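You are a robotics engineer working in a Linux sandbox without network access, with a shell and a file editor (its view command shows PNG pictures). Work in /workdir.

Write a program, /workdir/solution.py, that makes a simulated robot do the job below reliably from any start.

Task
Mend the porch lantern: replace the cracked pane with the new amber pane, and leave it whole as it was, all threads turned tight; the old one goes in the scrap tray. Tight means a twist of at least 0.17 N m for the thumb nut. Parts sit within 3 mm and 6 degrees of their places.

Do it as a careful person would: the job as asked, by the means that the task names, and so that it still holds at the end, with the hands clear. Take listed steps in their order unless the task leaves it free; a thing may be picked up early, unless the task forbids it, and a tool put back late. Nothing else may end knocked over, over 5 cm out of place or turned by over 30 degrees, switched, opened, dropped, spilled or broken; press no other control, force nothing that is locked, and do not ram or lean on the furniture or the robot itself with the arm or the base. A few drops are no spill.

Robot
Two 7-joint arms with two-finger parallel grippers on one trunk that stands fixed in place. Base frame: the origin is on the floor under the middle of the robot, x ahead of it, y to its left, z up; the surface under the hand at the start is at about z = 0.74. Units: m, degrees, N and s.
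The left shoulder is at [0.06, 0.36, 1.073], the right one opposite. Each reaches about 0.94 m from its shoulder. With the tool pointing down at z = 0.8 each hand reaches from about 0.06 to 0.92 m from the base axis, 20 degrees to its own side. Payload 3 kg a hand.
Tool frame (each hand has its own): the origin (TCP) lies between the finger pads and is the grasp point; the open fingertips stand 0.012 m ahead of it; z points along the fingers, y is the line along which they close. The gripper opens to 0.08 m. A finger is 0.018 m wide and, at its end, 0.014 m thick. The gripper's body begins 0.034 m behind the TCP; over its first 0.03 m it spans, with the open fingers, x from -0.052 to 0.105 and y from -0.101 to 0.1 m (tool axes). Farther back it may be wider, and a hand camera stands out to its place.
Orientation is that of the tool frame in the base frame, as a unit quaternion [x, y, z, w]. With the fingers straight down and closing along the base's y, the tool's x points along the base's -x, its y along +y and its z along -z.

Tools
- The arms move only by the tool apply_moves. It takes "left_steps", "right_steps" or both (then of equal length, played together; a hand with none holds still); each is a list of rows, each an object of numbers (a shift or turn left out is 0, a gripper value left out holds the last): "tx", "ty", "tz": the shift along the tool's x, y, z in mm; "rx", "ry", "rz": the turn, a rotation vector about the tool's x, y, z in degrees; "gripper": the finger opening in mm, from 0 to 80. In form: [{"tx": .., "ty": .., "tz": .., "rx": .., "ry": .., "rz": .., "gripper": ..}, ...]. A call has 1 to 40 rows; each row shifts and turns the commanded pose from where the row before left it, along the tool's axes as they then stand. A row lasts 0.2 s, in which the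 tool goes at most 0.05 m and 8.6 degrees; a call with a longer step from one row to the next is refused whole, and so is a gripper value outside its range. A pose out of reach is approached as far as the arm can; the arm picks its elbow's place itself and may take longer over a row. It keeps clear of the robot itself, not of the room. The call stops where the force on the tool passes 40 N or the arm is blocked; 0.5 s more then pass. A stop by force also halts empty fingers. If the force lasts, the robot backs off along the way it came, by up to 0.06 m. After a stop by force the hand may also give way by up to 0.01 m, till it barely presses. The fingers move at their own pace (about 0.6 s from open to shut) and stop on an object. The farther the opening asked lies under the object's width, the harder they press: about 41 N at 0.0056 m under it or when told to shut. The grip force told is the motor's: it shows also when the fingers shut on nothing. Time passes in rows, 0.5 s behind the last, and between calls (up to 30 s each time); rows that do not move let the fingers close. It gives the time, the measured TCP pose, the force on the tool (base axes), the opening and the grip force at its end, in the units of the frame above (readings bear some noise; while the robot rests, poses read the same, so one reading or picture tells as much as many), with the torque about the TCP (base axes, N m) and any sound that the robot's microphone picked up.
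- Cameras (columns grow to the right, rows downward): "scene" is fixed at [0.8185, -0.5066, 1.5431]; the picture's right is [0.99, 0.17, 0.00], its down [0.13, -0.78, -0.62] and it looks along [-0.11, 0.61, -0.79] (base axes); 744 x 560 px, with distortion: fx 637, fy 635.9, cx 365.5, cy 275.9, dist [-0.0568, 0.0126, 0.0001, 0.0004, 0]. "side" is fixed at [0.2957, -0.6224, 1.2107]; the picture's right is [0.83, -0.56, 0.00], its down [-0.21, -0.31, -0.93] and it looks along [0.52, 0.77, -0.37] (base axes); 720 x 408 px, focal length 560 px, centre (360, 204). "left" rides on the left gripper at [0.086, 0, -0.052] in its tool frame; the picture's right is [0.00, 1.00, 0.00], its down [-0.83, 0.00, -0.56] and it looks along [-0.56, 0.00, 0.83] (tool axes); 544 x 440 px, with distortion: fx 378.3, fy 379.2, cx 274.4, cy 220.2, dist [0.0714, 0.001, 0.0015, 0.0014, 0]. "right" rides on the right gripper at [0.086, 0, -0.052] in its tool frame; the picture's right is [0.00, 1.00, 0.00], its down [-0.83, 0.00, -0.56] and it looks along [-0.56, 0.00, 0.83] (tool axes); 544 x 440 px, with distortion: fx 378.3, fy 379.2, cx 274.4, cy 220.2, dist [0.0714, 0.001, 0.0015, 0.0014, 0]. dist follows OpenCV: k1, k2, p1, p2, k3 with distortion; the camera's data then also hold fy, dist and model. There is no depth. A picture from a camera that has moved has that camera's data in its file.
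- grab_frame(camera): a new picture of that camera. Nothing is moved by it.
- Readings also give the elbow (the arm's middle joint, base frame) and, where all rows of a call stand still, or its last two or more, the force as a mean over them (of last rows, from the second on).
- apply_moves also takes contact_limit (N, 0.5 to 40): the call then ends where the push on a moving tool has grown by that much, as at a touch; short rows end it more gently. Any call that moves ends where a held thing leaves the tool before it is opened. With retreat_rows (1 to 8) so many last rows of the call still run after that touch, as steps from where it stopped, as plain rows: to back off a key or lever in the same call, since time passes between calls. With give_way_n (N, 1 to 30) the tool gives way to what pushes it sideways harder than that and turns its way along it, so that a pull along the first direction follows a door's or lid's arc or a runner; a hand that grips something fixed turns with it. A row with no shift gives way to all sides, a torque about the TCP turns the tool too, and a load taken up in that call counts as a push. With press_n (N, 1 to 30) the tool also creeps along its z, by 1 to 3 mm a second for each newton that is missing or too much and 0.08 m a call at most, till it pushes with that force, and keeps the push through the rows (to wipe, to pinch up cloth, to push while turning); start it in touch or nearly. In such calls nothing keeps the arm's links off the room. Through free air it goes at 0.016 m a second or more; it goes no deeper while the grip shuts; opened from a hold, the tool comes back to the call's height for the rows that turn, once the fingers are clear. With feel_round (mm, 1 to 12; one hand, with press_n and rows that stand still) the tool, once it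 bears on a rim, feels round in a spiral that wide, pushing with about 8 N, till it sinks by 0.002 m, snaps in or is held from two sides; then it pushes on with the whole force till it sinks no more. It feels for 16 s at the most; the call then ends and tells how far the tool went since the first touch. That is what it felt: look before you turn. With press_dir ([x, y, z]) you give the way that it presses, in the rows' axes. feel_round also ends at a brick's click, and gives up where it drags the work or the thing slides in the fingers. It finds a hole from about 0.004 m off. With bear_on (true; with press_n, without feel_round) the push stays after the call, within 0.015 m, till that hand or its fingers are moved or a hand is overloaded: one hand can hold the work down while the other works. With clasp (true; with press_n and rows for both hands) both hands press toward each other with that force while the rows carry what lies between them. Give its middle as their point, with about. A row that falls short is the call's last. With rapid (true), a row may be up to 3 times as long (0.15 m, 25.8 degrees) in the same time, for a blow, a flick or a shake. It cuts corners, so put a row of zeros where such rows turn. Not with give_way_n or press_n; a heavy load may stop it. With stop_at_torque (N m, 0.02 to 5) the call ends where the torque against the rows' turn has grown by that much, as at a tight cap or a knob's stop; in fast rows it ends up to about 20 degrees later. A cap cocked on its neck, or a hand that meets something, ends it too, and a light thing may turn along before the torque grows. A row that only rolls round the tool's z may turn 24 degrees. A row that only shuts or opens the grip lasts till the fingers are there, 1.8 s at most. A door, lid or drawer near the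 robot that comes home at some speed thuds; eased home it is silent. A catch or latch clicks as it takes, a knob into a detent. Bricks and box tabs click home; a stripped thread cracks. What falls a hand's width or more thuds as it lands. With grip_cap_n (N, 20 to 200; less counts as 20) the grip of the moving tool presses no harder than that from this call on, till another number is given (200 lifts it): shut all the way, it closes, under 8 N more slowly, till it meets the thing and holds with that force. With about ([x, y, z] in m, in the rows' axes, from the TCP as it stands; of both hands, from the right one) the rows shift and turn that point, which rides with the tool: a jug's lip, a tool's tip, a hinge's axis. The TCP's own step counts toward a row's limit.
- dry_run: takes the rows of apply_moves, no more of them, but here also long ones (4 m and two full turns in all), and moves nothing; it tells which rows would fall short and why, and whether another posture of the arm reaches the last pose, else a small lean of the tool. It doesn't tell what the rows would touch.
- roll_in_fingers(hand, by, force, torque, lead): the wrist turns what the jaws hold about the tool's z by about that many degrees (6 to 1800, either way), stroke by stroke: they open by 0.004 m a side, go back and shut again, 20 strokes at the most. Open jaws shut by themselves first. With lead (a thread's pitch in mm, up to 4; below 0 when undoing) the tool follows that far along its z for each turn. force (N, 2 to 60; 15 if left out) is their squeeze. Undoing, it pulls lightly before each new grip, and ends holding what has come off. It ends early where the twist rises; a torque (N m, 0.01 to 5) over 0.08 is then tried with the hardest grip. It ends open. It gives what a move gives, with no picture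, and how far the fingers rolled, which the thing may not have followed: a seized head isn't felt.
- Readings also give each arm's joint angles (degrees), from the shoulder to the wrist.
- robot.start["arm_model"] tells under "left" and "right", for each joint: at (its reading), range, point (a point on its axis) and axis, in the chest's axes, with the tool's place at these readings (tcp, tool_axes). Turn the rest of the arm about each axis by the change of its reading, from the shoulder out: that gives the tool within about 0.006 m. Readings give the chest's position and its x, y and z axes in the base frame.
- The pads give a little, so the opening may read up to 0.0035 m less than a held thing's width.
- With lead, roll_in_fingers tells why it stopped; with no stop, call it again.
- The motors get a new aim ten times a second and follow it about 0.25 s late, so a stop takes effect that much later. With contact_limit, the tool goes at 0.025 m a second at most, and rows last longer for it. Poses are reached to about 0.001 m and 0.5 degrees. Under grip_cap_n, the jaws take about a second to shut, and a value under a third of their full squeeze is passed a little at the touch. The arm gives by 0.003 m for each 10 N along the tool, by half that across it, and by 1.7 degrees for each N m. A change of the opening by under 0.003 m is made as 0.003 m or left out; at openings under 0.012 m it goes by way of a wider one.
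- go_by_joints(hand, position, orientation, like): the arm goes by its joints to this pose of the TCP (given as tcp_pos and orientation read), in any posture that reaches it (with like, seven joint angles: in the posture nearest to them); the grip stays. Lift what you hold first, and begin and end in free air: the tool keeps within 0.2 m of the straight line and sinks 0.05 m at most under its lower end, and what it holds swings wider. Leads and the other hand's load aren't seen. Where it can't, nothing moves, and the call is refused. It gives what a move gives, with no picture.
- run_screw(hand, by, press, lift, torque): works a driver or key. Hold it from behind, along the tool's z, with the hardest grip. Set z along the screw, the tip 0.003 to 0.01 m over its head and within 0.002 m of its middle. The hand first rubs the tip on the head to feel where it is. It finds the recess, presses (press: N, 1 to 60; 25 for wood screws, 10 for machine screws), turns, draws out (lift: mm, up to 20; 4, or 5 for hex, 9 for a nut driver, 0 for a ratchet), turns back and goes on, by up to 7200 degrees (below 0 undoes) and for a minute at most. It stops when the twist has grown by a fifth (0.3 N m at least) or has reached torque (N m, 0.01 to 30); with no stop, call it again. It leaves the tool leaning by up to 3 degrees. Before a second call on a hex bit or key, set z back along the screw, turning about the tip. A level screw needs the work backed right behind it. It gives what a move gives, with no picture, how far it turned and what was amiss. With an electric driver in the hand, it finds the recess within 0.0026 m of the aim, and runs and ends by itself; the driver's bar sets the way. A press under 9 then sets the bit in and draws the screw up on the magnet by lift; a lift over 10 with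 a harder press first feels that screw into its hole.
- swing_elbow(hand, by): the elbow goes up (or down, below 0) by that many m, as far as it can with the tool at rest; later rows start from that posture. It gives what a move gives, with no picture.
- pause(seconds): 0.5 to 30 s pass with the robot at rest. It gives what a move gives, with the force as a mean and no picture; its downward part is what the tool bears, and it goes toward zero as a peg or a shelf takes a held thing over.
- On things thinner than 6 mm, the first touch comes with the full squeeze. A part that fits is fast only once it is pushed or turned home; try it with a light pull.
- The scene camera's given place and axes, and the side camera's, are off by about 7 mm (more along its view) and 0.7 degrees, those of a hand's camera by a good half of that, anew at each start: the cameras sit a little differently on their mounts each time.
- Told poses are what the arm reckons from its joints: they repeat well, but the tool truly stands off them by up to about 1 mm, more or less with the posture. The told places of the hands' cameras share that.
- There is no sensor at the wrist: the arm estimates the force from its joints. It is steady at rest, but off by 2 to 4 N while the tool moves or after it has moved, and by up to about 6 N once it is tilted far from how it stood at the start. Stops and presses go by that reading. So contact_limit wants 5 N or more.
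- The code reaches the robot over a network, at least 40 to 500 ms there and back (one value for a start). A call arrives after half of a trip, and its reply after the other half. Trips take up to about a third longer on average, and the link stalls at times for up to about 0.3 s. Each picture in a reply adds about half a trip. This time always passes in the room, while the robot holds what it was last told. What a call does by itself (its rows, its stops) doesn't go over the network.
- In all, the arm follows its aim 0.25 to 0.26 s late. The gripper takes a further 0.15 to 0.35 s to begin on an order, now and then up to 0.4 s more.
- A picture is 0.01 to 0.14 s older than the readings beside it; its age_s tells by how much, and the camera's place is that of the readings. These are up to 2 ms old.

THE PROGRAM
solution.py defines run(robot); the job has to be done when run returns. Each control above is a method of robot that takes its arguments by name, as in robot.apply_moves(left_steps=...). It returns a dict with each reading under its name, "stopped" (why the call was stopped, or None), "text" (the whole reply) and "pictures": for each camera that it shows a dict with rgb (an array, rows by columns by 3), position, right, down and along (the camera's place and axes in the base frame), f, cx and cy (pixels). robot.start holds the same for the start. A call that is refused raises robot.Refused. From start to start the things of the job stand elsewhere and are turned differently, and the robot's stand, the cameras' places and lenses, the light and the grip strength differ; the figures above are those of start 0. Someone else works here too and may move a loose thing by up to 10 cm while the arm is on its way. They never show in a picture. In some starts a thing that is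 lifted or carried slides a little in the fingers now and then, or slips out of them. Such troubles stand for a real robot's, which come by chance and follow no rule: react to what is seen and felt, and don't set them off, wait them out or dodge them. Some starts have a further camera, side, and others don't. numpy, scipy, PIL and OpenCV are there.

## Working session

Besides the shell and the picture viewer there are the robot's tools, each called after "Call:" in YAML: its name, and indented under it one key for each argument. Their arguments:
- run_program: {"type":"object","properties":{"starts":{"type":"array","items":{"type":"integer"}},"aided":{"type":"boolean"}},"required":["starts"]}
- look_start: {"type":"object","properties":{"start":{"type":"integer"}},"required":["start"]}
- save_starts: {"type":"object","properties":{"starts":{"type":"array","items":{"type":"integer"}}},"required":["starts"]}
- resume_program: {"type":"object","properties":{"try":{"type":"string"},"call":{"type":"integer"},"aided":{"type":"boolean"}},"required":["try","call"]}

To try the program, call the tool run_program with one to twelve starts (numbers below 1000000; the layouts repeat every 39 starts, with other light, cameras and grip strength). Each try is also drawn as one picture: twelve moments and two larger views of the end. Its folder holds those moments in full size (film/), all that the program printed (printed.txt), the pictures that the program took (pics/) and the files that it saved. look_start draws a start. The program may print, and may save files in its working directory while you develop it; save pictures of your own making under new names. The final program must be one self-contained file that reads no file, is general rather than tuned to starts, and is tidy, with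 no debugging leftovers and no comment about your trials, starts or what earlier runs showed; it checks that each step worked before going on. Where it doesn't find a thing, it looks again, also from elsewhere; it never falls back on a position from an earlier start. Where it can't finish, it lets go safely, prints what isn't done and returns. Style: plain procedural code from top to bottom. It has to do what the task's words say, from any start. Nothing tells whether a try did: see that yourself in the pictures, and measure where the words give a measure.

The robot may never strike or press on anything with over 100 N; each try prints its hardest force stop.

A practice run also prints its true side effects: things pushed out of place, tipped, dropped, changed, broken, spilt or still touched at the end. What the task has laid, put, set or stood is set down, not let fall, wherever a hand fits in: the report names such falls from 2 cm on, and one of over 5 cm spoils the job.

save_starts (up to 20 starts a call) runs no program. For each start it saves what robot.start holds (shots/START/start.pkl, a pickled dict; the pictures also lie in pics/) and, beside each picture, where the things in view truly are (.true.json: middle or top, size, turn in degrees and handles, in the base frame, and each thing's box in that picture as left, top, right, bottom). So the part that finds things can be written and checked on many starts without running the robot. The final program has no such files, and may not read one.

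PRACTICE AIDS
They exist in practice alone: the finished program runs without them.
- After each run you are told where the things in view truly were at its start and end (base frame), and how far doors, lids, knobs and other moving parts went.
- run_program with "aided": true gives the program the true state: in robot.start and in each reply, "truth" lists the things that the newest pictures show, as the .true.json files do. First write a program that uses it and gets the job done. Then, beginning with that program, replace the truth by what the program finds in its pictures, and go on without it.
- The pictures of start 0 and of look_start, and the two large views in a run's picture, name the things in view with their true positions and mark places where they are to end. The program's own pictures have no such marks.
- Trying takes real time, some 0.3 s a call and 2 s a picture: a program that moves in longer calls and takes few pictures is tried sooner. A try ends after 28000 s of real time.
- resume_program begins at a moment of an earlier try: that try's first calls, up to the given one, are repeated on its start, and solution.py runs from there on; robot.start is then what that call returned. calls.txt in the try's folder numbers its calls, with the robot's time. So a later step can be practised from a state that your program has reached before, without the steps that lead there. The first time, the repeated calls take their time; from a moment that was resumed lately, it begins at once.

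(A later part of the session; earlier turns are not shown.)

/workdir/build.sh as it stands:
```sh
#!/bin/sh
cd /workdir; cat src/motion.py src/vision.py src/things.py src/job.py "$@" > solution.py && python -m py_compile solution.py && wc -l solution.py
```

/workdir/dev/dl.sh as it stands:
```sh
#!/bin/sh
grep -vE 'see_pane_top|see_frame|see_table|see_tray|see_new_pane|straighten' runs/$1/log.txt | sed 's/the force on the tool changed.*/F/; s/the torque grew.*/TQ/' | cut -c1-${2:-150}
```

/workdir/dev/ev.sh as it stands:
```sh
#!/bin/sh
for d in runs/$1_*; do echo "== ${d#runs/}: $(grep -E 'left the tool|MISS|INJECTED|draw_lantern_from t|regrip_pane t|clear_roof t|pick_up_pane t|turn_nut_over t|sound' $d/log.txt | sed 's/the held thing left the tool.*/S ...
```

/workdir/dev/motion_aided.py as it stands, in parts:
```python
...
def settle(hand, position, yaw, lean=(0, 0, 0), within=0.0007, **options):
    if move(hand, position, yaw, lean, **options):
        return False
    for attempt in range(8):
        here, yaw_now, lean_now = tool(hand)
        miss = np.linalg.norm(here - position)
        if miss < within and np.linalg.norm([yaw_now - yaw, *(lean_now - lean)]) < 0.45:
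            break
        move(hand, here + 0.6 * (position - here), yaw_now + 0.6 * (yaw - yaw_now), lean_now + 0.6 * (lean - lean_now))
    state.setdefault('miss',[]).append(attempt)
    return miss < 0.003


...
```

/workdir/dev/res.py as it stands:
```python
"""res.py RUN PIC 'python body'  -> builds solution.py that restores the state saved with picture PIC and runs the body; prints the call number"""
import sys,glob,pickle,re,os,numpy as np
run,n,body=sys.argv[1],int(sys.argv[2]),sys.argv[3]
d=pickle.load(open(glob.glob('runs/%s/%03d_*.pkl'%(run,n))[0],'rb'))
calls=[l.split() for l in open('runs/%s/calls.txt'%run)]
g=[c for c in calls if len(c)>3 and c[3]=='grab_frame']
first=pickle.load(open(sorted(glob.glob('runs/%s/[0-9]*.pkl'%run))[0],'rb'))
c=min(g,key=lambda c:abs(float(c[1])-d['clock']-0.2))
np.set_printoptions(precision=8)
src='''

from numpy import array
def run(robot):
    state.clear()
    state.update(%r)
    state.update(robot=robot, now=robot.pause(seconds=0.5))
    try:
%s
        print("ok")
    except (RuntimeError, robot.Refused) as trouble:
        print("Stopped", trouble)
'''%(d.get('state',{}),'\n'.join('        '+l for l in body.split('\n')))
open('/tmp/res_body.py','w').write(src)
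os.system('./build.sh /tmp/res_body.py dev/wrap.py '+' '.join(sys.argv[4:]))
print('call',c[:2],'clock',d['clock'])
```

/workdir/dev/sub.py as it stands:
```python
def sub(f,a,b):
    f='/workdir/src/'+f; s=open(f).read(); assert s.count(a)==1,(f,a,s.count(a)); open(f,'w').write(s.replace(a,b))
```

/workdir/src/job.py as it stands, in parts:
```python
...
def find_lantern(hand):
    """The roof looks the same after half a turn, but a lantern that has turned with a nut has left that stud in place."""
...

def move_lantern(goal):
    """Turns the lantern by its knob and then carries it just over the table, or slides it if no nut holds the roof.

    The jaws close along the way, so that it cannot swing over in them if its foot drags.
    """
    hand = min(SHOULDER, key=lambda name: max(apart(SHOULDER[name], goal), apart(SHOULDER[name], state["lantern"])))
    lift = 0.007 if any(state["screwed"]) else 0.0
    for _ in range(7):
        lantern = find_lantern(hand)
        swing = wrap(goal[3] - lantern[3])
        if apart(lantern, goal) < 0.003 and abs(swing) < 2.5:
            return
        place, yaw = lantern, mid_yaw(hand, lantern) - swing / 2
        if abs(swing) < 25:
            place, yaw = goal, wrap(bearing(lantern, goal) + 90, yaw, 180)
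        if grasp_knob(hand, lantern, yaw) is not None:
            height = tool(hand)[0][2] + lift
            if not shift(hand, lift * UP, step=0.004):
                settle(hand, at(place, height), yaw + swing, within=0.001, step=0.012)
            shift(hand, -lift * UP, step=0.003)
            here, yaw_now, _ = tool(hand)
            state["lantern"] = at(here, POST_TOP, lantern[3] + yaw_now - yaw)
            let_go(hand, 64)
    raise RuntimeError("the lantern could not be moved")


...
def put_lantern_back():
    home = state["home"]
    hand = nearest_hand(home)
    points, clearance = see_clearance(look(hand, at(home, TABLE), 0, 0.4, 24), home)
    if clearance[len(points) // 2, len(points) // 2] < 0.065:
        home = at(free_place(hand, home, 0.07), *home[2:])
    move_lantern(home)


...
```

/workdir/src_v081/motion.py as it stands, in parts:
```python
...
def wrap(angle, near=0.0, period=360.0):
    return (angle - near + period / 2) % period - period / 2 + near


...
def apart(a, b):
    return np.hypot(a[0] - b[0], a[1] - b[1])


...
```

Call:
run_program:
  starts: [143,144,145,146,147,148,149,150,151,152,153,154]
  aided: false

```text
start 143: the program ran to its end; ended at 1410 s after 803 calls; force stops 0; side effects: none; picture: runs/084_start143/film.png
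truly, at the start (base frame, m): amber pane middle [0.711, 0.171, 0.807], turned 23.0 degrees; amber pane middle [0.678, -0.051, 0.817], turned 0.0 degrees; amber pane middle [0.678, 0.041, 0.817], turned -180.0 degrees; lantern roof middle [0.678, -0.005, 0.905], turned -90.0 degrees; thumb nut middle [0.632, 0.041, 0.889], turned -90.0 degrees; thumb nut middle [0.724, -0.051, 0.889], turned -90.0 degrees; cracked pane middle [0.632, -0.005, 0.817], turned -90.0 degrees; scrap tray top [0.708, -0.24, 0.744], turned -90.0 degrees; aluminum fence middle [0.698, 0.367, 0.766], turned 0.0 degrees; pine blank middle [0.698, 0.283, 0.749], turned 0.0 degrees; stop peg middle [0.658, 0.418, 0.767], turned -90.0 degrees; pane stand middle [0.71, 0.174, 0.755], turned 23.0 degrees; peg holder middle [0.698, 0.39, 0.75], turned -90.0 degrees; stop peg middle [0.738, 0.418, 0.767], turned -90.0 degrees; lantern frame middle [0.678, -0.005, 0.815], turned -90.0 degrees; star knob middle [0.57, 0.495, 0.752], turned 90.0 degrees
truly, at the end (base frame, m): amber pane middle [0.632, -0.004, 0.817], turned 90.0 degrees; amber pane middle [0.679, -0.05, 0.817], turned 0.0 degrees; lantern roof middle [0.679, -0.004, 0.905], turned -90.0 degrees; thumb nut middle [0.632, 0.042, 0.889], turned 94.0 degrees; thumb nut middle [0.725, -0.049, 0.889], turned 44.0 degrees; cracked pane middle [0.726, -0.242, 0.745], turned 90.0 degrees; scrap tray top [0.708, -0.24, 0.744], turned -90.0 degrees; star knob middle [0.57, 0.495, 0.752], turned 90.0 degrees
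The lantern is mended.
clock 1410.4 pics 130 cpu 102

start 144: the program ran to its end; ended at 1384 s after 771 calls; force stops 0; side effects: none; picture: runs/084_start144/film.png
truly, at the start (base frame, m): amber pane middle [0.71, 0.124, 0.807], turned -14.0 degrees; amber pane middle [0.728, -0.101, 0.817], turned 0.0 degrees; amber pane middle [0.728, -0.009, 0.817], turned -180.0 degrees; lantern roof middle [0.728, -0.055, 0.905], turned -90.0 degrees; thumb nut middle [0.682, -0.009, 0.889], turned -90.0 degrees; thumb nut middle [0.774, -0.101, 0.889], turned -90.0 degrees; cracked pane middle [0.682, -0.055, 0.817], turned -90.0 degrees; scrap tray top [0.758, -0.29, 0.744], turned -90.0 degrees; aluminum fence middle [0.748, 0.317, 0.766], turned 0.0 degrees; stop peg middle [0.708, 0.368, 0.767], turned -90.0 degrees; pine blank middle [0.748, 0.233, 0.749], turned 0.0 degrees; pane stand middle [0.711, 0.127, 0.755], turned -14.0 degrees; peg holder middle [0.748, 0.34, 0.75], turned -90.0 degrees; stop peg middle [0.788, 0.368, 0.767], turned -90.0 degrees; star knob middle [0.62, 0.445, 0.752], turned 90.0 degrees; scrap tray middle [0.758, -0.29, 0.752], turned -90.0 degrees
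truly, at the end (base frame, m): amber pane middle [0.681, -0.055, 0.817], turned 90.0 degrees; lantern roof middle [0.728, -0.056, 0.905], turned -90.0 degrees; thumb nut middle [0.682, -0.01, 0.889], turned 74.0 degrees; thumb nut middle [0.774, -0.102, 0.889], turned 37.0 degrees; cracked pane middle [0.775, -0.293, 0.745], turned 90.0 degrees; scrap tray top [0.758, -0.29, 0.744], turned -90.0 degrees
The lantern is mended.
clock 1384.1 pics 123 cpu 98

start 145: the program ran to its end; ended at 1244 s after 705 calls; force stops 0; side effects: none; picture: runs/084_start145/film.png
truly, at the start (base frame, m): amber pane middle [0.606, 0.276, 0.807], turned -26.0 degrees; amber pane middle [0.678, 0.049, 0.817], turned 0.0 degrees; amber pane middle [0.678, 0.141, 0.817], turned -180.0 degrees; lantern roof middle [0.678, 0.095, 0.905], turned -90.0 degrees; thumb nut middle [0.632, 0.141, 0.889], turned -90.0 degrees; thumb nut middle [0.724, 0.049, 0.889], turned -90.0 degrees; cracked pane middle [0.632, 0.095, 0.817], turned -90.0 degrees; scrap tray top [0.708, -0.14, 0.744], turned -90.0 degrees; scrap tray middle [0.708, -0.14, 0.752], turned -90.0 degrees; pane stand middle [0.607, 0.279, 0.755], turned -26.0 degrees
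truly, at the end (base frame, m): amber pane middle [0.632, 0.095, 0.817], turned 89.0 degrees; amber pane middle [0.678, 0.048, 0.817], turned -1.0 degrees; lantern roof middle [0.679, 0.094, 0.905], turned -90.0 degrees; thumb nut middle [0.633, 0.141, 0.889], turned 86.0 degrees; thumb nut middle [0.724, 0.048, 0.889], turned 56.0 degrees; cracked pane middle [0.725, -0.142, 0.745], turned 90.0 degrees; scrap tray top [0.708, -0.14, 0.744], turned -90.0 degrees; star knob middle [0.57, 0.595, 0.752], turned 90.0 degrees; stop peg middle [0.658, 0.518, 0.767], turned -90.0 degrees
The lantern is mended.
clock 1244.3 pics 117 cpu 94

start 146: the program ran to its end; ended at 1462 s after 725 calls; force stops 0; side effects: none; picture: runs/084_start146/film.png
truly, at the start (base frame, m): amber pane middle [0.689, 0.237, 0.807], turned 6.0 degrees; amber pane middle [0.728, 0.049, 0.817], turned 0.0 degrees; amber pane middle [0.728, 0.141, 0.817], turned -180.0 degrees; lantern roof middle [0.728, 0.095, 0.905], turned -90.0 degrees; thumb nut middle [0.682, 0.141, 0.889], turned -90.0 degrees; thumb nut middle [0.774, 0.049, 0.889], turned -90.0 degrees; cracked pane middle [0.682, 0.095, 0.817], turned -90.0 degrees; scrap tray top [0.758, -0.14, 0.744], turned -90.0 degrees; pane stand middle [0.689, 0.24, 0.755], turned 6.0 degrees; scrap tray middle [0.758, -0.14, 0.752], turned -90.0 degrees; lantern frame middle [0.728, 0.095, 0.815], turned -90.0 degrees
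truly, at the end (base frame, m): amber pane middle [0.683, 0.095, 0.817], turned 90.0 degrees; amber pane middle [0.73, 0.049, 0.817], turned 0.0 degrees; amber pane middle [0.73, 0.142, 0.817], turned 180.0 degrees; lantern roof middle [0.73, 0.096, 0.905], turned -90.0 degrees; thumb nut middle [0.684, 0.142, 0.889], turned 74.0 degrees; thumb nut middle [0.775, 0.049, 0.889], turned 42.0 degrees; cracked pane middle [0.775, -0.14, 0.745], turned 90.0 degrees; scrap tray top [0.758, -0.14, 0.744], turned -90.0 degrees; star knob middle [0.62, 0.595, 0.752], turned 90.0 degrees
The lantern is mended.
clock 1462.1 pics 116 cpu 97

start 147: the program ran to its end; ended at 1397 s after 731 calls; force stops 0; side effects: none; picture: runs/084_start147/film.png
truly, at the start (base frame, m): amber pane middle [0.785, 0.245, 0.807], turned 36.0 degrees; amber pane middle [0.728, 0.049, 0.817], turned 0.0 degrees; amber pane middle [0.774, 0.095, 0.817], turned 90.0 degrees; amber pane middle [0.728, 0.141, 0.817], turned -180.0 degrees; lantern roof middle [0.728, 0.095, 0.905], turned -90.0 degrees; thumb nut middle [0.682, 0.141, 0.889], turned -90.0 degrees; thumb nut middle [0.774, 0.049, 0.889], turned -90.0 degrees; cracked pane middle [0.682, 0.095, 0.817], turned -90.0 degrees; scrap tray top [0.758, -0.14, 0.744], turned -90.0 degrees; scrap tray middle [0.758, -0.14, 0.752], turned -90.0 degrees; pine blank middle [0.748, 0.383, 0.749], turned 0.0 degrees; aluminum fence middle [0.748, 0.467, 0.766], turned 0.0 degrees; lantern frame middle [0.728, 0.095, 0.815], turned -90.0 degrees; stop peg middle [0.708, 0.518, 0.767], turned -90.0 degrees
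truly, at the end (base frame, m): amber pane middle [0.682, 0.096, 0.817], turned 90.0 degrees; amber pane middle [0.775, 0.096, 0.817], turned 90.0 degrees; amber pane middle [0.728, 0.142, 0.817], turned -180.0 degrees; lantern roof middle [0.728, 0.096, 0.905], turned -90.0 degrees; thumb nut middle [0.682, 0.142, 0.889], turned 84.0 degrees; thumb nut middle [0.774, 0.05, 0.889], turned 40.0 degrees; cracked pane middle [0.775, -0.141, 0.745], turned 90.0 degrees; scrap tray top [0.758, -0.14, 0.744], turned -90.0 degrees; star knob middle [0.62, 0.595, 0.752], turned 90.0 degrees
The lantern is mended.
clock 1397.0 pics 118 cpu 100

start 148: the program ran to its end; ended at 1506 s after 818 calls; force stops 0; side effects: none; picture: runs/084_start148/film.png
truly, at the start (base frame, m): amber pane middle [0.627, 0.17, 0.807], turned -24.0 degrees; amber pane middle [0.728, -0.001, 0.817], turned 0.0 degrees; amber pane middle [0.728, 0.091, 0.817], turned -180.0 degrees; lantern roof middle [0.728, 0.045, 0.905], turned -90.0 degrees; thumb nut middle [0.682, 0.091, 0.889], turned -90.0 degrees; thumb nut middle [0.774, -0.001, 0.889], turned -90.0 degrees; cracked pane middle [0.682, 0.045, 0.817], turned -90.0 degrees; scrap tray top [0.758, -0.19, 0.744], turned -90.0 degrees; pane stand middle [0.629, 0.173, 0.755], turned -24.0 degrees; aluminum fence middle [0.748, 0.417, 0.766], turned 0.0 degrees; pine blank middle [0.748, 0.333, 0.749], turned 0.0 degrees; stop peg middle [0.708, 0.468, 0.767], turned -90.0 degrees; peg holder middle [0.748, 0.44, 0.75], turned -90.0 degrees; scrap tray middle [0.758, -0.19, 0.752], turned -90.0 degrees; stop peg middle [0.788, 0.468, 0.767], turned -90.0 degrees
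truly, at the end (base frame, m): amber pane middle [0.681, 0.045, 0.817], turned 90.0 degrees; lantern roof middle [0.727, 0.045, 0.905], turned -90.0 degrees; thumb nut middle [0.773, -0.001, 0.889], turned 177.0 degrees; thumb nut middle [0.681, 0.091, 0.889], turned -132.0 degrees; cracked pane middle [0.776, -0.19, 0.745], turned 90.0 degrees; scrap tray top [0.759, -0.19, 0.744], turned -90.0 degrees
The lantern is mended.
clock 1506.4 pics 139 cpu 106

start 149: the program ran to its end; ended at 1470 s after 694 calls; force stops 0; side effects: none; picture: runs/084_start149/film.png
truly, at the start (base frame, m): amber pane middle [0.699, 0.286, 0.807], turned -31.0 degrees; amber pane middle [0.678, 0.099, 0.817], turned 0.0 degrees; amber pane middle [0.678, 0.191, 0.817], turned -180.0 degrees; lantern roof middle [0.678, 0.145, 0.905], turned -90.0 degrees; thumb nut middle [0.632, 0.191, 0.889], turned -90.0 degrees; thumb nut middle [0.724, 0.099, 0.889], turned -90.0 degrees; cracked pane middle [0.632, 0.145, 0.817], turned -90.0 degrees; scrap tray top [0.708, -0.09, 0.744], turned -90.0 degrees; aluminum fence middle [0.698, 0.517, 0.766], turned 0.0 degrees; pine blank middle [0.698, 0.433, 0.749], turned 0.0 degrees; pane stand middle [0.701, 0.288, 0.755], turned -31.0 degrees; stop peg middle [0.658, 0.568, 0.767], turned -90.0 degrees
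truly, at the end (base frame, m): amber pane middle [0.633, 0.144, 0.817], turned 90.0 degrees; amber pane middle [0.679, 0.098, 0.817], turned 0.0 degrees; lantern roof middle [0.679, 0.144, 0.905], turned -90.0 degrees; thumb nut middle [0.632, 0.19, 0.889], turned 105.0 degrees; thumb nut middle [0.724, 0.098, 0.889], turned 54.0 degrees; cracked pane middle [0.725, -0.091, 0.745], turned 90.0 degrees; scrap tray top [0.708, -0.09, 0.744], turned -90.0 degrees; star knob middle [0.57, 0.645, 0.752], turned 90.0 degrees; stop peg middle [0.658, 0.568, 0.767], turned -90.0 degrees; aluminum fence middle [0.698, 0.517, 0.766], turned 0.0 degrees
The lantern is mended.
clock 1469.6 pics 116 cpu 96

start 150: the program ran to its end; ended at 1505 s after 703 calls; force stops 0; side effects: none; picture: runs/084_start150/film.png
truly, at the start (base frame, m): amber pane middle [0.801, 0.108, 0.807], turned 5.0 degrees; amber pane middle [0.678, -0.051, 0.817], turned 0.0 degrees; amber pane middle [0.724, -0.005, 0.817], turned 90.0 degrees; amber pane middle [0.678, 0.041, 0.817], turned -180.0 degrees; lantern roof middle [0.678, -0.005, 0.905], turned -90.0 degrees; thumb nut middle [0.632, 0.041, 0.889], turned -90.0 degrees; thumb nut middle [0.724, -0.051, 0.889], turned -90.0 degrees; cracked pane middle [0.632, -0.005, 0.817], turned -90.0 degrees; scrap tray top [0.708, -0.24, 0.744], turned -90.0 degrees; scrap tray middle [0.708, -0.24, 0.752], turned -90.0 degrees; aluminum fence middle [0.698, 0.367, 0.766], turned 0.0 degrees; pine blank middle [0.698, 0.283, 0.749], turned 0.0 degrees; stop peg middle [0.658, 0.418, 0.767], turned -90.0 degrees; peg holder middle [0.698, 0.39, 0.75], turned -90.0 degrees; stop peg middle [0.738, 0.418, 0.767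], turned -90.0 degrees; star knob middle [0.57, 0.495, 0.752], turned 90.0 degrees
truly, at the end (base frame, m): amber pane middle [0.633, -0.003, 0.817], turned 90.0 degrees; amber pane middle [0.679, -0.05, 0.817], turned 0.0 degrees; amber pane middle [0.725, -0.003, 0.817], turned 90.0 degrees; lantern roof middle [0.679, -0.004, 0.905], turned -90.0 degrees; thumb nut middle [0.633, 0.043, 0.889], turned 91.0 degrees; thumb nut middle [0.725, -0.049, 0.889], turned 48.0 degrees; cracked pane middle [0.725, -0.241, 0.745], turned 90.0 degrees; scrap tray top [0.708, -0.24, 0.744], turned -90.0 degrees; star knob middle [0.57, 0.495, 0.752], turned 90.0 degrees
The lantern is mended.
clock 1505.2 pics 112 cpu 92

start 151: the program ran to its end; ended at 1752 s after 781 calls; force stops 0; side effects: none; picture: runs/084_start151/film.png
truly, at the start (base frame, m): amber pane middle [0.766, 0.199, 0.807], turned -31.0 degrees; amber pane middle [0.678, -0.001, 0.817], turned 0.0 degrees; amber pane middle [0.678, 0.091, 0.817], turned -180.0 degrees; lantern roof middle [0.678, 0.045, 0.905], turned -90.0 degrees; thumb nut middle [0.632, 0.091, 0.889], turned -90.0 degrees; thumb nut middle [0.724, -0.001, 0.889], turned -90.0 degrees; cracked pane middle [0.632, 0.045, 0.817], turned -90.0 degrees; scrap tray top [0.708, -0.19, 0.744], turned -90.0 degrees; lantern frame middle [0.678, 0.045, 0.815], turned -90.0 degrees; pine blank middle [0.698, 0.333, 0.749], turned 0.0 degrees; scrap tray middle [0.708, -0.19, 0.752], turned -90.0 degrees; pane stand middle [0.767, 0.202, 0.755], turned -31.0 degrees; aluminum fence middle [0.698, 0.417, 0.766], turned 0.0 degrees; stop peg middle [0.658, 0.468, 0.767], turned -90.0 degrees; peg holder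 middle [0.698, 0.44, 0.75], turned -90.0 degrees
truly, at the end (base frame, m): amber pane middle [0.632, 0.045, 0.817], turned 90.0 degrees; amber pane middle [0.678, -0.001, 0.817], turned 0.0 degrees; lantern roof middle [0.678, 0.045, 0.905], turned -90.0 degrees; thumb nut middle [0.632, 0.092, 0.889], turned 62.0 degrees; thumb nut middle [0.724, 0.0, 0.889], turned 86.0 degrees; cracked pane middle [0.725, -0.192, 0.745], turned 90.0 degrees; scrap tray top [0.708, -0.19, 0.744], turned -90.0 degrees
The lantern is mended.
clock 1752.2 pics 130 cpu 100

start 152: the program ran to its end; ended at 1275 s after 727 calls; force stops 0; side effects: none; picture: runs/084_start152/film.png
truly, at the start (base frame, m): amber pane middle [0.809, 0.222, 0.807], turned 13.0 degrees; amber pane middle [0.678, -0.001, 0.817], turned 0.0 degrees; amber pane middle [0.678, 0.091, 0.817], turned -180.0 degrees; lantern roof middle [0.678, 0.045, 0.905], turned -90.0 degrees; thumb nut middle [0.632, 0.091, 0.889], turned -90.0 degrees; thumb nut middle [0.724, -0.001, 0.889], turned -90.0 degrees; cracked pane middle [0.632, 0.045, 0.817], turned -90.0 degrees; scrap tray top [0.708, -0.19, 0.744], turned -90.0 degrees; pine blank middle [0.698, 0.333, 0.749], turned 0.0 degrees; aluminum fence middle [0.698, 0.417, 0.766], turned 0.0 degrees; lantern frame middle [0.678, 0.045, 0.815], turned -90.0 degrees; pane stand middle [0.808, 0.225, 0.755], turned 13.0 degrees; stop peg middle [0.658, 0.468, 0.767], turned -90.0 degrees; scrap tray middle [0.708, -0.19, 0.752], turned -90.0 degrees; peg holder middle [0.698, 0.44, 0.75], turned -90.0 degrees; stop peg middle [0.738, 0.468, 0.767], turned -90.0 degrees
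truly, at the end (base frame, m): amber pane middle [0.633, 0.045, 0.817], turned 90.0 degrees; amber pane middle [0.679, -0.002, 0.817], turned 0.0 degrees; lantern roof middle [0.68, 0.044, 0.905], turned -90.0 degrees; thumb nut middle [0.633, 0.09, 0.889], turned 66.0 degrees; thumb nut middle [0.725, -0.001, 0.889], turned 81.0 degrees; cracked pane middle [0.725, -0.192, 0.745], turned 90.0 degrees; scrap tray top [0.708, -0.19, 0.744], turned -90.0 degrees; star knob middle [0.57, 0.545, 0.752], turned 90.0 degrees; stop peg middle [0.658, 0.468, 0.767], turned -90.0 degrees
The lantern is mended.
clock 1275.5 pics 120 cpu 97

start 153: the program ran to its end; ended at 1281 s after 702 calls; force stops 0; side effects: none; picture: runs/084_start153/film.png
truly, at the start (base frame, m): amber pane middle [0.731, 0.168, 0.807], turned 5.0 degrees; amber pane middle [0.728, -0.051, 0.817], turned 0.0 degrees; amber pane middle [0.728, 0.041, 0.817], turned -180.0 degrees; lantern roof middle [0.728, -0.005, 0.905], turned -90.0 degrees; thumb nut middle [0.682, 0.041, 0.889], turned -90.0 degrees; thumb nut middle [0.774, -0.051, 0.889], turned -90.0 degrees; cracked pane middle [0.682, -0.005, 0.817], turned -90.0 degrees; scrap tray top [0.758, -0.24, 0.744], turned -90.0 degrees; pane stand middle [0.731, 0.171, 0.755], turned 5.0 degrees; pine blank middle [0.748, 0.283, 0.749], turned 0.0 degrees; aluminum fence middle [0.748, 0.367, 0.766], turned 0.0 degrees; stop peg middle [0.708, 0.418, 0.767], turned -90.0 degrees; lantern frame middle [0.728, -0.005, 0.815], turned -90.0 degrees; peg holder middle [0.748, 0.39, 0.75], turned -90.0 degrees; stop peg middle [0.788, 0.418, 0.767], turned -90.0 degrees; star knob middle [0.62, 0.495, 0.752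], turned 90.0 degrees
truly, at the end (base frame, m): amber pane middle [0.684, -0.003, 0.817], turned 91.0 degrees; amber pane middle [0.731, -0.048, 0.817], turned 1.0 degrees; lantern roof middle [0.73, -0.002, 0.905], turned -89.0 degrees; thumb nut middle [0.683, 0.043, 0.889], turned 90.0 degrees; thumb nut middle [0.776, -0.048, 0.889], turned 19.0 degrees; cracked pane middle [0.775, -0.243, 0.745], turned 90.0 degrees; scrap tray top [0.758, -0.24, 0.744], turned -90.0 degrees
The lantern is mended.
clock 1280.9 pics 113 cpu 92

start 154: the program ran to its end; ended at 1527 s after 701 calls; force stops 0; side effects: none; picture: runs/084_start154/film.png
truly, at the start (base frame, m): amber pane middle [0.728, 0.199, 0.807], turned 19.0 degrees; amber pane middle [0.678, -0.001, 0.817], turned 0.0 degrees; amber pane middle [0.678, 0.091, 0.817], turned -180.0 degrees; lantern roof middle [0.678, 0.045, 0.905], turned -90.0 degrees; thumb nut middle [0.632, 0.091, 0.889], turned -90.0 degrees; thumb nut middle [0.724, -0.001, 0.889], turned -90.0 degrees; cracked pane middle [0.632, 0.045, 0.817], turned -90.0 degrees; scrap tray top [0.708, -0.19, 0.744], turned -90.0 degrees; scrap tray middle [0.708, -0.19, 0.752], turned -90.0 degrees; lantern frame middle [0.678, 0.045, 0.815], turned -90.0 degrees
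truly, at the end (base frame, m): amber pane middle [0.634, 0.043, 0.817], turned 91.0 degrees; lantern roof middle [0.679, 0.045, 0.905], turned -89.0 degrees; thumb nut middle [0.633, 0.09, 0.889], turned 70.0 degrees; thumb nut middle [0.726, -0.001, 0.889], turned 113.0 degrees; cracked pane middle [0.725, -0.191, 0.745], turned 90.0 degrees; scrap tray top [0.708, -0.19, 0.744], turned -90.0 degrees; star knob middle [0.57, 0.545, 0.752], turned 90.0 degrees; stop peg middle [0.658, 0.468, 0.767], turned -90.0 degrees
The lantern is mended.
clock 1527.1 pics 118 cpu 95
```

```bash
cd /workdir && sh dev/ev.sh 084; sh dev/dl.sh 084_start153 170 | tail -22; cat dev/wrap.py | head -60
```

```text
== 084_start143:  ! t505 l [0.4934 0.1728 0.8203] y-0 w0.0 SLIP; > clear_roof t507;
== 084_start144:  grasp MISS t714 [0.4103 -0.2372 0.8287] w0.0637;
== 084_start145: 
== 084_start146: 
== 084_start147:  grasp MISS t761 [0.4128 -0.1114 0.8282] w0.0637;
== 084_start148:  ! t474 l [0.5505 0.2706 0.9614] y2 w0.0 SLIP; > clear_roof t477; ! t738 r [0.4144 -0.1594 0.8842] y66 w0.0 SLIP; grasp MISS t821 [0.4813 0.2658 0.8011] w0.0445; ! t890 l [0.5531 0.2785 0.9598] y-58 w0.0 SLIP; > clear_roof t890; > turn_nut_over t1138 True;
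== 084_start149: 
== 084_start150: 
== 084_start151:  grasp MISS t923 [0.3725 0.2227 0.8153] w0.0436;
== 084_start152:  ! t699 r [0.3649 -0.1626 0.8646] y66 w0.0 SLIP;
== 084_start153: 
== 084_start154:  ! t836 r [0.3635 -0.1597 0.8790] y68 w0.0 SLIP;
   see_roof #104 [0.4791 -0.0378 0.8781 -200.6] q0.86
  lantern_turn #104 0.01807
  see_nut #105 [0.5062 -0.0971 0.8960 0.0113] q0.31
  grasp ok t1198 [0.5062 -0.0972 0.9016] w0.0216
  ! t1204 l [0.5064 -0.0975 0.9015] y-81 w0.0216 TQ
  spin -44 of -45 Tz 0.020 > -0.010 Fz 1.0
  spin -20 of -20 Tz -0.010 > 0.190 Fz 1.0
  > lantern_turn t1206
   see_roof #106 [0.4920 -0.0340 0.8781 -213.0] q0.86
  lantern_turn #106 -12.4
  see_nut #107 [0.5060 -0.0975 0.8958 -5.0] q0.79
 tighten #107 True
> put_lantern_back t1217
 > move_lantern t1225 [0.7288 -0.0046 0.8780 -0.2095]
  see_roof #109 [0.4923 -0.0339 0.8780 -213.1] q0.91
  see_roof #110 [0.4925 -0.0338 0.8782 -213.0] q0.90
  grasp ok t1238 [0.4923 -0.0345 0.9156] w0.0328
  see_roof #111 [0.4942 -0.0333 0.8780 -360.2] q0.92
  see_roof #112 [0.4943 -0.0336 0.8783 -360.2] q0.87
  grasp ok t1261 [0.4941 -0.0338 0.9163] w0.0328
  see_roof #113 [0.7305 -0.0023 0.8780 -359.8] q0.91
> withdraw t1275


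# ---- development logging ----
import pickle, sys, time, traceback
def log(*a):
    with open('log.txt','a') as f: print(*a,file=f)
def _fmt(x):
    if isinstance(x,np.ndarray): return '['+' '.join(('%.4f'%v if abs(v)<2 else '%.1f'%v) for v in x.ravel()[:9])+']'
    if isinstance(x,(list,tuple)): return '('+','.join(_fmt(v) for v in x)+')'
    if isinstance(x,dict): return 'view'
    if isinstance(x,(float,np.floating)): return '%.4g'%x
    return getattr(x,'__name__',str(x))
_D={'depth':0,'n':0,'truth':None}
def _truth(p,names):
    ts=[t for t in _D['truth'] or [] if t['name'] in names and 'centre' in t]
    if not ts or p is None: return ''
    t=min(ts,key=lambda t:apart(t['centre'],p))
    return ' T:%s d%s z%.3f y%.0f t%s'%(t['name'].split()[-1],np.round((p[:2]-t['centre'][:2])*1000,1).tolist(),t['centre'][2],t['yaw'],t['tilt'])
def picture(hand):
    r=state['robot'].grab_frame(camera=hand); _D['n']+=1; _D['truth']=r.get('truth'); f=sys._getframe(1)
    while f.f_code.co_name in('look','w','grasp','seek'): f=f.f_back
    pickle.dump({**state['now'],**r,'mount':state['mounts'].get(hand),'state':{k:v for k,v in state.items() if k not in('robot','now')}},open('%03d_%s.pkl'%(_D['n'],f.f_code.co_name),'wb'))
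    return developed(r['pictures'][hand],state['mounts'].get(hand))
_NAMES={'see_askew_roof':['lantern roof'],'see_upturned_roof':['lantern roof'],'see_flat_pane':['amber pane','cracked pane'],'see_held_roof':['lantern roof'],'see_roof':['lantern roof'],'see_frame':['lantern frame'],'see_tray':['scrap tray'],'see_new_pane':['amber pane'],'see_nut':['thumb nut']}
def _wrap(name,enter):
    g=globals()[name]
    def w(*a,**k):
        ind=' '*_D['depth']
        if enter: log(ind+'> %s t%.0f'%(name,state['now']['clock']),*[_fmt(x) for x in a])
        _D['depth']+=1; _D['q']=''
        try: r=g(*a,**k)
        finally: _D['depth']-=1
        if r is not None or not enter: log(ind+'%s #%d %s%s'%(name,_D['n'],_fmt(r),_D['q'] if not enter else '')+(_truth(r,_NAMES[name]) if name in _NAMES else ''))
        return r
    w.__name__=name; globals()[name]=w
_match=match
def match(*a,**k):
    r=_match(*a,**k); _D['q']=' q%.2f'%r[1]; return r
_play=play
def play(hand,rows,**o):
    r=_play(hand,rows,**o); n=state['now']; snd=[l for l in n['text'].split('\n') if 'sound' in l]
    if r or snd or 'feel_round' in o: log(' '*_D['depth']+'! t%.0f %s %s y%.0f w%s'%(n['clock'],hand[0],_fmt(tool(hand)[0]),tool(hand)[1],reading(hand,'gripper_width')),(n['stopped'] or 'feel'*('feel_round' in o)).split('): ')[-1][:52],*snd)
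    return r
for _n in 'see_askew_roof see_upturned_roof pane_is_seated see_flat_pane see_loose_panes see_table_edge see_held_roof see_roof see_frame see_tray see_new_pane see_nut see_stud see_nuts_on see_cracks see_pane_top solve_mount free_place held_pane lies_in_tray set_down'.split(): _wrap(_n,False)
for _n in 'bring_lantern_near find_cracked_pane take_nuts_off take_roof_off scrap_old_pane fit_new_pane put_roof_on put_nuts_on put_lantern_back move_lantern calibrate unscrew lantern_turn lift_nut_off run_nut clear_roof fetch_nut centre_nut turn_nut_over roll_nut start_nut tighten regrip_pane lower_into_slots lay_in_tray take_new_pane withdraw park_roof pick_up_pane find_loose_pane slide_pane scoop_pane draw_lantern_from turn_roof_over fetch_pane'.split(): _wrap(_n,True)
_spin=spin
def spin(hand,deg,rate=24.0,**o):
    a=reading(hand,'ft_torque')[2]; y=tool(hand)[1]; r=_spin(hand,deg,rate,**o)
    if rate<=8: log(' '*_D['depth']+'spin %.0f of %.0f Tz %.3f > %.3f Fz %.1f'%(tool(hand)[1]-y,deg,a,reading(hand,'ft_torque')[2],reading(hand,'wrist_force')[2]))
    return r
_straighten=straighten
def straighten(hand):
    a=reading(hand,'joint angles'); t=state['now']['clock']; p=tool(hand)[0]; _straighten(hand); b=reading(hand,'joint angles')
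    if state['now']['clock']>t: log(' '*_D['depth']+'straighten',hand[0],'%.1fs'%(state['now']['clock']-t),np.round(a).astype(int),np.round(b).astype(int),np.round((tool(hand)[0]-p)*1000),state['now']['stopped'] or '')
_grasp=grasp
def grasp(hand,*a):
    r=_grasp(hand,*a); log(' '*_D['depth']+'grasp %s t%.0f %s w%s'%('ok' if r is not None else 'MISS',state['now']['clock'],_fmt(tool(hand)[0]),reading(hand,'gripper_width'))); return r
_run=run
def run(robot):
    t=time.process_time()
```

```bash
cd /workdir && for s in 144 147 151; do sh dev/dl.sh 084_start$s 130 | grep -B5 -A4 'grasp MISS'; echo; done
cat > /tmp/e.py <<'E'
exec(open('dev/sub.py').read())
sub('job.py','def move_lantern(goal):','def move_lantern(goal, exactly=False):')
sub('job.py','''    for _ in range(7):
        lantern = find_lantern(hand)
        swing = wrap(goal[3] - lantern[3])
        if apart(lantern, goal) < 0.003 and abs(swing) < 2.5:
            return
''','''    for attempt in range(8):
        lantern = find_lantern(hand)
        swing, slack = wrap(goal[3] - lantern[3]), 0.4 if exactly and attempt < 5 else 1.0
        if apart(lantern, goal) < 0.003 * slack and abs(swing) < 2.5 * slack:
            return
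''')
sub('job.py','''    move_lantern(home)
''','''    move_lantern(home, exactly=True)
''')
E
python3 /tmp/e.py; python3 dev/res.py 084_start153 107 'state["screwed"]=[True,True]
put_lantern_back()
withdraw()'
```

```text
 pane_is_seated #67 True
> put_roof_on t684
 see_roof #68 [0.4101 -0.2366 0.7400 -175.8] q0.83
 see_roof #69 [0.4102 -0.2368 0.7401 -175.8] q0.78
 see_roof #71 [0.3736 -0.2869 0.7399 -175.1] q0.79
 grasp MISS t714 [0.4103 -0.2372 0.8287] w0.0637
 see_roof #72 [0.3731 -0.2865 0.7401 -175.0] q0.95
 see_roof #73 [0.3731 -0.2872 0.7401 -175.0] q0.80
 see_roof #75 [0.3737 -0.2871 0.7402 -175.1] q0.91
 grasp ok t744 [0.3734 -0.2864 0.7781] w0.033

 pane_is_seated #68 True
> put_roof_on t735
 see_roof #69 [0.4127 -0.1101 0.7400 183.0] q0.80
 see_roof #70 [0.4134 -0.1102 0.7400 183.1] q0.77
 see_roof #72 [0.3407 -0.0880 0.7414 182.2] q0.77
 grasp MISS t761 [0.4128 -0.1114 0.8282] w0.0637
 see_roof #73 [0.3410 -0.0870 0.7400 182.3] q0.88
 see_roof #74 [0.3412 -0.0867 0.7399 182.3] q0.92
 see_roof #76 [0.3412 -0.0871 0.7403 182.0] q0.84
 grasp ok t792 [0.3413 -0.0871 0.7783] w0.0328

 see_roof #77 [0.4410 0.0250 0.8782 -178.1] q0.92
 > start_nut t904 1
  > fetch_nut t904
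   see_nuts_on #78 ([0.4326 0.2650 0.7490],[0.3726 0.2233 0.7490])
   see_nuts_on #79 ()
   grasp MISS t923 [0.3725 0.2227 0.8153] w0.0436
   see_nuts_on #80 ([0.4788 -0.0332 0.7490],[0.4330 0.2649 0.7490],[0.3280 0.1679 0.7490])
   free_place #81 [0.4845 -0.1527]
   > move_lantern t938 [0.4845 -0.1527 0.8780 180.0]
    see_roof #82 [0.4408 0.0232 0.8781 -178.1] q0.94

1713 solution.py
call ['666', '1216.9'] clock 1216.8
```

Call:
resume_program:
  try: "084_start153"
  call: 666
  aided: true

```text
start 153: the program ran to its end; ended at 1279 s after 36 calls; force stops 0; side effects: none; picture: runs/085_start153/film.png
truly, at the start (base frame, m): amber pane middle [0.731, 0.168, 0.807], turned 5.0 degrees; amber pane middle [0.728, -0.051, 0.817], turned 0.0 degrees; amber pane middle [0.728, 0.041, 0.817], turned -180.0 degrees; lantern roof middle [0.728, -0.005, 0.905], turned -90.0 degrees; thumb nut middle [0.682, 0.041, 0.889], turned -90.0 degrees; thumb nut middle [0.774, -0.051, 0.889], turned -90.0 degrees; cracked pane middle [0.682, -0.005, 0.817], turned -90.0 degrees; scrap tray top [0.758, -0.24, 0.744], turned -90.0 degrees; pane stand middle [0.731, 0.171, 0.755], turned 5.0 degrees; pine blank middle [0.748, 0.283, 0.749], turned 0.0 degrees; aluminum fence middle [0.748, 0.367, 0.766], turned 0.0 degrees; stop peg middle [0.708, 0.418, 0.767], turned -90.0 degrees; lantern frame middle [0.728, -0.005, 0.815], turned -90.0 degrees; peg holder middle [0.748, 0.39, 0.75], turned -90.0 degrees; stop peg middle [0.788, 0.418, 0.767], turned -90.0 degrees; star knob middle [0.62, 0.495, 0.752], turned 90.0 degrees
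truly, at the end (base frame, m): amber pane middle [0.682, -0.005, 0.817], turned 90.0 degrees; amber pane middle [0.729, -0.051, 0.817], turned 0.0 degrees; lantern roof middle [0.728, -0.004, 0.905], turned -90.0 degrees; thumb nut middle [0.682, 0.042, 0.889], turned 90.0 degrees; thumb nut middle [0.774, -0.05, 0.889], turned 19.0 degrees; cracked pane middle [0.775, -0.243, 0.745], turned 90.0 degrees; scrap tray top [0.758, -0.24, 0.744], turned -90.0 degrees
ok
clock 1279.3 pics 6 cpu 4
```

```bash
cd /workdir && sh dev/dl.sh 085_start153 150; python3 dev/res.py 084_start146 108 'state["screwed"]=[True,True]
for k in range(5):
    put_lantern_back()
    log("DONE",k)
    move_lantern(state["work"]+(0.01*k,0,0,20*k))
put_lantern_back()
withdraw()' ; sh dev/dl.sh 084_start146 100 | tail -16
```

```text
> put_lantern_back t1218
 > move_lantern t1226 [0.7288 -0.0046 0.8780 -0.2095]
  see_roof #2 [0.4921 -0.0339 0.8780 -213.1] q0.88 T:roof d[1.1, 0.1] z0.905 y57 t0
  see_roof #3 [0.4924 -0.0339 0.8781 -213.1] q0.87 T:roof d[1.4, 0.1] z0.905 y57 t0
  grasp ok t1238 [0.4926 -0.0341 0.9155] w0.0325
  see_roof #4 [0.4948 -0.0333 0.8780 -360.6] q0.91 T:roof d[0.8, -0.3] z0.905 y-90 t0
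  see_roof #5 [0.4948 -0.0335 0.8782 -360.6] q0.87 T:roof d[0.8, -0.5] z0.905 y-90 t0
  grasp ok t1260 [0.4947 -0.0332 0.9160] w0.0328
  see_roof #6 [0.7285 -0.0042 0.8780 -360.2] q0.90 T:roof d[0.5, -0.2] z0.905 y-90 t0
> withdraw t1274
1717 solution.py
call ['672', '1362.5'] clock 1362.2
  spin -19 of -20 Tz -0.070 > 0.110 Fz 1.5
  > lantern_turn t1376
   see_roof #109 [0.5037 0.0786 0.8781 -212.4] q0.89
  lantern_turn #109 -13.39
  see_nut #110 [0.5189 0.0151 0.8958 5.4] q0.81
 tighten #110 True
> put_lantern_back t1391
 > move_lantern t1395 [0.7278 0.0964 0.8780 -0.0766]
  see_roof #112 [0.5038 0.0785 0.8780 -212.5] q0.85
  see_roof #113 [0.5039 0.0784 0.8782 -212.4] q0.86
  grasp ok t1407 [0.5035 0.0784 0.9160] w0.0328
  see_roof #114 [0.5053 0.0792 0.8781 -360.2] q0.90
  see_roof #115 [0.5057 0.0793 0.8781 -360.0] q0.85
  grasp ok t1440 [0.5055 0.0791 0.9158] w0.0328
  see_roof #116 [0.7293 0.0972 0.8781 -360.5] q0.92
> withdraw t1455
```

```bash
cd /workdir && python3 dev/res.py 084_start146 110 'state["screwed"]=[True,True]
for k in range(5):
    put_lantern_back()
    log("DONE",k)
    move_lantern(state["work"]+(0.01*k,0,0,20*k))
put_lantern_back()
withdraw()'
```

```text
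1717 solution.py
call ['687', '1390.9'] clock 1390.6
```

Call:
resume_program:
  try: "084_start146"
  call: 687
  aided: true

```text
start 146: the program ran to its end; ended at 2126 s after 422 calls; force stops 0; side effects: none; picture: runs/086_start146/film.png
truly, at the start (base frame, m): amber pane middle [0.689, 0.237, 0.807], turned 6.0 degrees; amber pane middle [0.728, 0.049, 0.817], turned 0.0 degrees; amber pane middle [0.728, 0.141, 0.817], turned -180.0 degrees; lantern roof middle [0.728, 0.095, 0.905], turned -90.0 degrees; thumb nut middle [0.682, 0.141, 0.889], turned -90.0 degrees; thumb nut middle [0.774, 0.049, 0.889], turned -90.0 degrees; cracked pane middle [0.682, 0.095, 0.817], turned -90.0 degrees; scrap tray top [0.758, -0.14, 0.744], turned -90.0 degrees; pane stand middle [0.689, 0.24, 0.755], turned 6.0 degrees; scrap tray middle [0.758, -0.14, 0.752], turned -90.0 degrees; lantern frame middle [0.728, 0.095, 0.815], turned -90.0 degrees
truly, at the end (base frame, m): amber pane middle [0.682, 0.095, 0.817], turned 90.0 degrees; amber pane middle [0.729, 0.049, 0.817], turned 0.0 degrees; amber pane middle [0.729, 0.142, 0.817], turned -180.0 degrees; lantern roof middle [0.729, 0.096, 0.905], turned -90.0 degrees; thumb nut middle [0.682, 0.141, 0.889], turned 75.0 degrees; thumb nut middle [0.775, 0.049, 0.889], turned 43.0 degrees; cracked pane middle [0.775, -0.14, 0.745], turned 90.0 degrees; scrap tray top [0.758, -0.14, 0.744], turned -90.0 degrees; star knob middle [0.62, 0.595, 0.752], turned 90.0 degrees
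ok
clock 2126.2 pics 65 cpu 45
```

```bash
cd /workdir && sh dev/dl.sh 086_start146 110 | grep -E 'DONE|see_roof .*\[0\.7|grasp.*\[0\.7|!'
```

```text
  see_roof #6 [0.7273 0.0955 0.8781 -360.7] q0.91 T:roof d[-0.7, 1.5] z0.905 y-90 t0
DONE 0
 see_roof #7 [0.7274 0.0956 0.8781 -360.7] q0.92 T:roof d[-0.6, 1.6] z0.905 y-90 t0
 see_roof #8 [0.7274 0.0959 0.8780 -360.7] q0.84 T:roof d[-0.6, 1.9] z0.905 y-90 t0
 grasp ok t1472 [0.7273 0.0957 0.9159] w0.0328
 see_roof #9 [0.7294 0.0970 0.8781 -540.5] q0.92 T:roof d[-0.6, 1.0] z0.905 y90 t0
 see_roof #10 [0.7297 0.0970 0.8785 -540.5] q0.93 T:roof d[-0.3, 1.0] z0.905 y90 t0
 grasp ok t1502 [0.7295 0.0977 0.9164] w0.0328
  see_roof #17 [0.7278 0.0971 0.8782 -720.1] q0.90 T:roof d[-0.2, 1.1] z0.905 y-90 t0
DONE 1
 see_roof #18 [0.7279 0.0970 0.8782 -720.1] q0.92 T:roof d[-0.1, 1.0] z0.905 y-90 t0
 see_roof #19 [0.7278 0.0972 0.8783 -720.1] q0.88 T:roof d[-0.2, 1.2] z0.905 y-90 t0
 grasp ok t1589 [0.7276 0.0966 0.9160] w0.0328
 see_roof #20 [0.7286 0.0980 0.8779 -879.9] q0.88 T:roof d[-0.4, 1.0] z0.905 y110 t0
 see_roof #21 [0.7292 0.0981 0.8783 -879.9] q0.87 T:roof d[0.2, 1.1] z0.905 y110 t0
 grasp ok t1631 [0.7291 0.0982 0.9159] w0.0328
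  see_roof #28 [0.7285 0.0956 0.8780 -720.3] q0.91 T:roof d[-0.5, 0.6] z0.905 y-90 t0
DONE 2
 see_roof #29 [0.7285 0.0958 0.8780 -720.2] q0.92 T:roof d[-0.5, 0.8] z0.905 y-90 t0
 see_roof #30 [0.7286 0.0961 0.8781 -720.3] q0.90 T:roof d[-0.4, 1.1] z0.905 y-90 t0
 grasp ok t1715 [0.7285 0.0952 0.9156] w0.0328
 see_roof #31 [0.7289 0.0960 0.8780 -860.5] q0.86 T:roof d[-0.1, 1.0] z0.905 y130 t0
 see_roof #32 [0.7291 0.0960 0.8781 -860.4] q0.80 T:roof d[0.1, 1.0] z0.905 y130 t0
 grasp ok t1743 [0.7300 0.0957 0.9152] w0.0328
  see_roof #39 [0.7280 0.0964 0.8781 -719.9] q0.92 T:roof d[0.0, 1.4] z0.905 y-90 t0
DONE 3
 see_roof #40 [0.7282 0.0961 0.8781 -719.9] q0.92 T:roof d[0.2, 1.1] z0.905 y-90 t0
 see_roof #41 [0.7282 0.0962 0.8782 -719.9] q0.91 T:roof d[0.2, 1.2] z0.905 y-90 t0
 grasp ok t1840 [0.7277 0.0961 0.9157] w0.0328
 see_roof #42 [0.7286 0.0965 0.8780 -839.8] q0.85 T:roof d[-0.4, 1.5] z0.905 y150 t0
 see_roof #43 [0.7285 0.0963 0.8781 -839.8] q0.87 T:roof d[-0.5, 1.3] z0.905 y150 t0
 grasp ok t1871 [0.7275 0.0968 0.9160] w0.0331
  see_roof #50 [0.7296 0.0950 0.8779 -719.9] q0.92 T:roof d[-0.4, 1.0] z0.905 y-90 t0
  see_roof #51 [0.7298 0.0947 0.8781 -719.9] q0.76 T:roof d[-0.2, 0.7] z0.905 y-90 t0
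  grasp ok t1960 [0.7303 0.0943 0.9160] w0.0328
  see_roof #52 [0.7268 0.0960 0.8780 -720.0] q0.91 T:roof d[-0.2, 1.0] z0.905 y-90 t0
DONE 4
 see_roof #53 [0.7268 0.0959 0.8781 -720.0] q0.90 T:roof d[-0.2, 0.9] z0.905 y-90 t0
 see_roof #54 [0.7270 0.0957 0.8782 -719.9] q0.90 T:roof d[0.0, 0.7] z0.905 y-90 t0
 grasp ok t1987 [0.7264 0.0957 0.9159] w0.0331
 see_roof #55 [0.7276 0.0957 0.8780 -819.5] q0.89 T:roof d[-0.4, 0.7] z0.905 y171 t0
 see_roof #56 [0.7281 0.0956 0.8782 -819.4] q0.88 T:roof d[0.1, 0.6] z0.905 y171 t0
 grasp ok t2014 [0.7276 0.0959 0.9160] w0.0331
  see_roof #63 [0.7288 0.0957 0.8780 -720.4] q0.91 T:roof d[-0.2, 0.7] z0.905 y-90 t0
  see_roof #64 [0.7291 0.0957 0.8783 -720.3] q0.85 T:roof d[0.1, 0.7] z0.905 y-90 t0
  grasp ok t2103 [0.7291 0.0957 0.9166] w0.0331
  see_roof #65 [0.7283 0.0970 0.8782 -720.0] q0.92 T:roof d[-0.7, 1.0] z0.905 y-90 t0
```

```bash
cd /workdir && ls runs/084_start148 | grep -v pkl; ./build.sh dev/wrap.py dev/inject2.py
```

```text
calls.txt
film
film.png
log.txt
pics
printed.txt
solution.py
1715 solution.py
```

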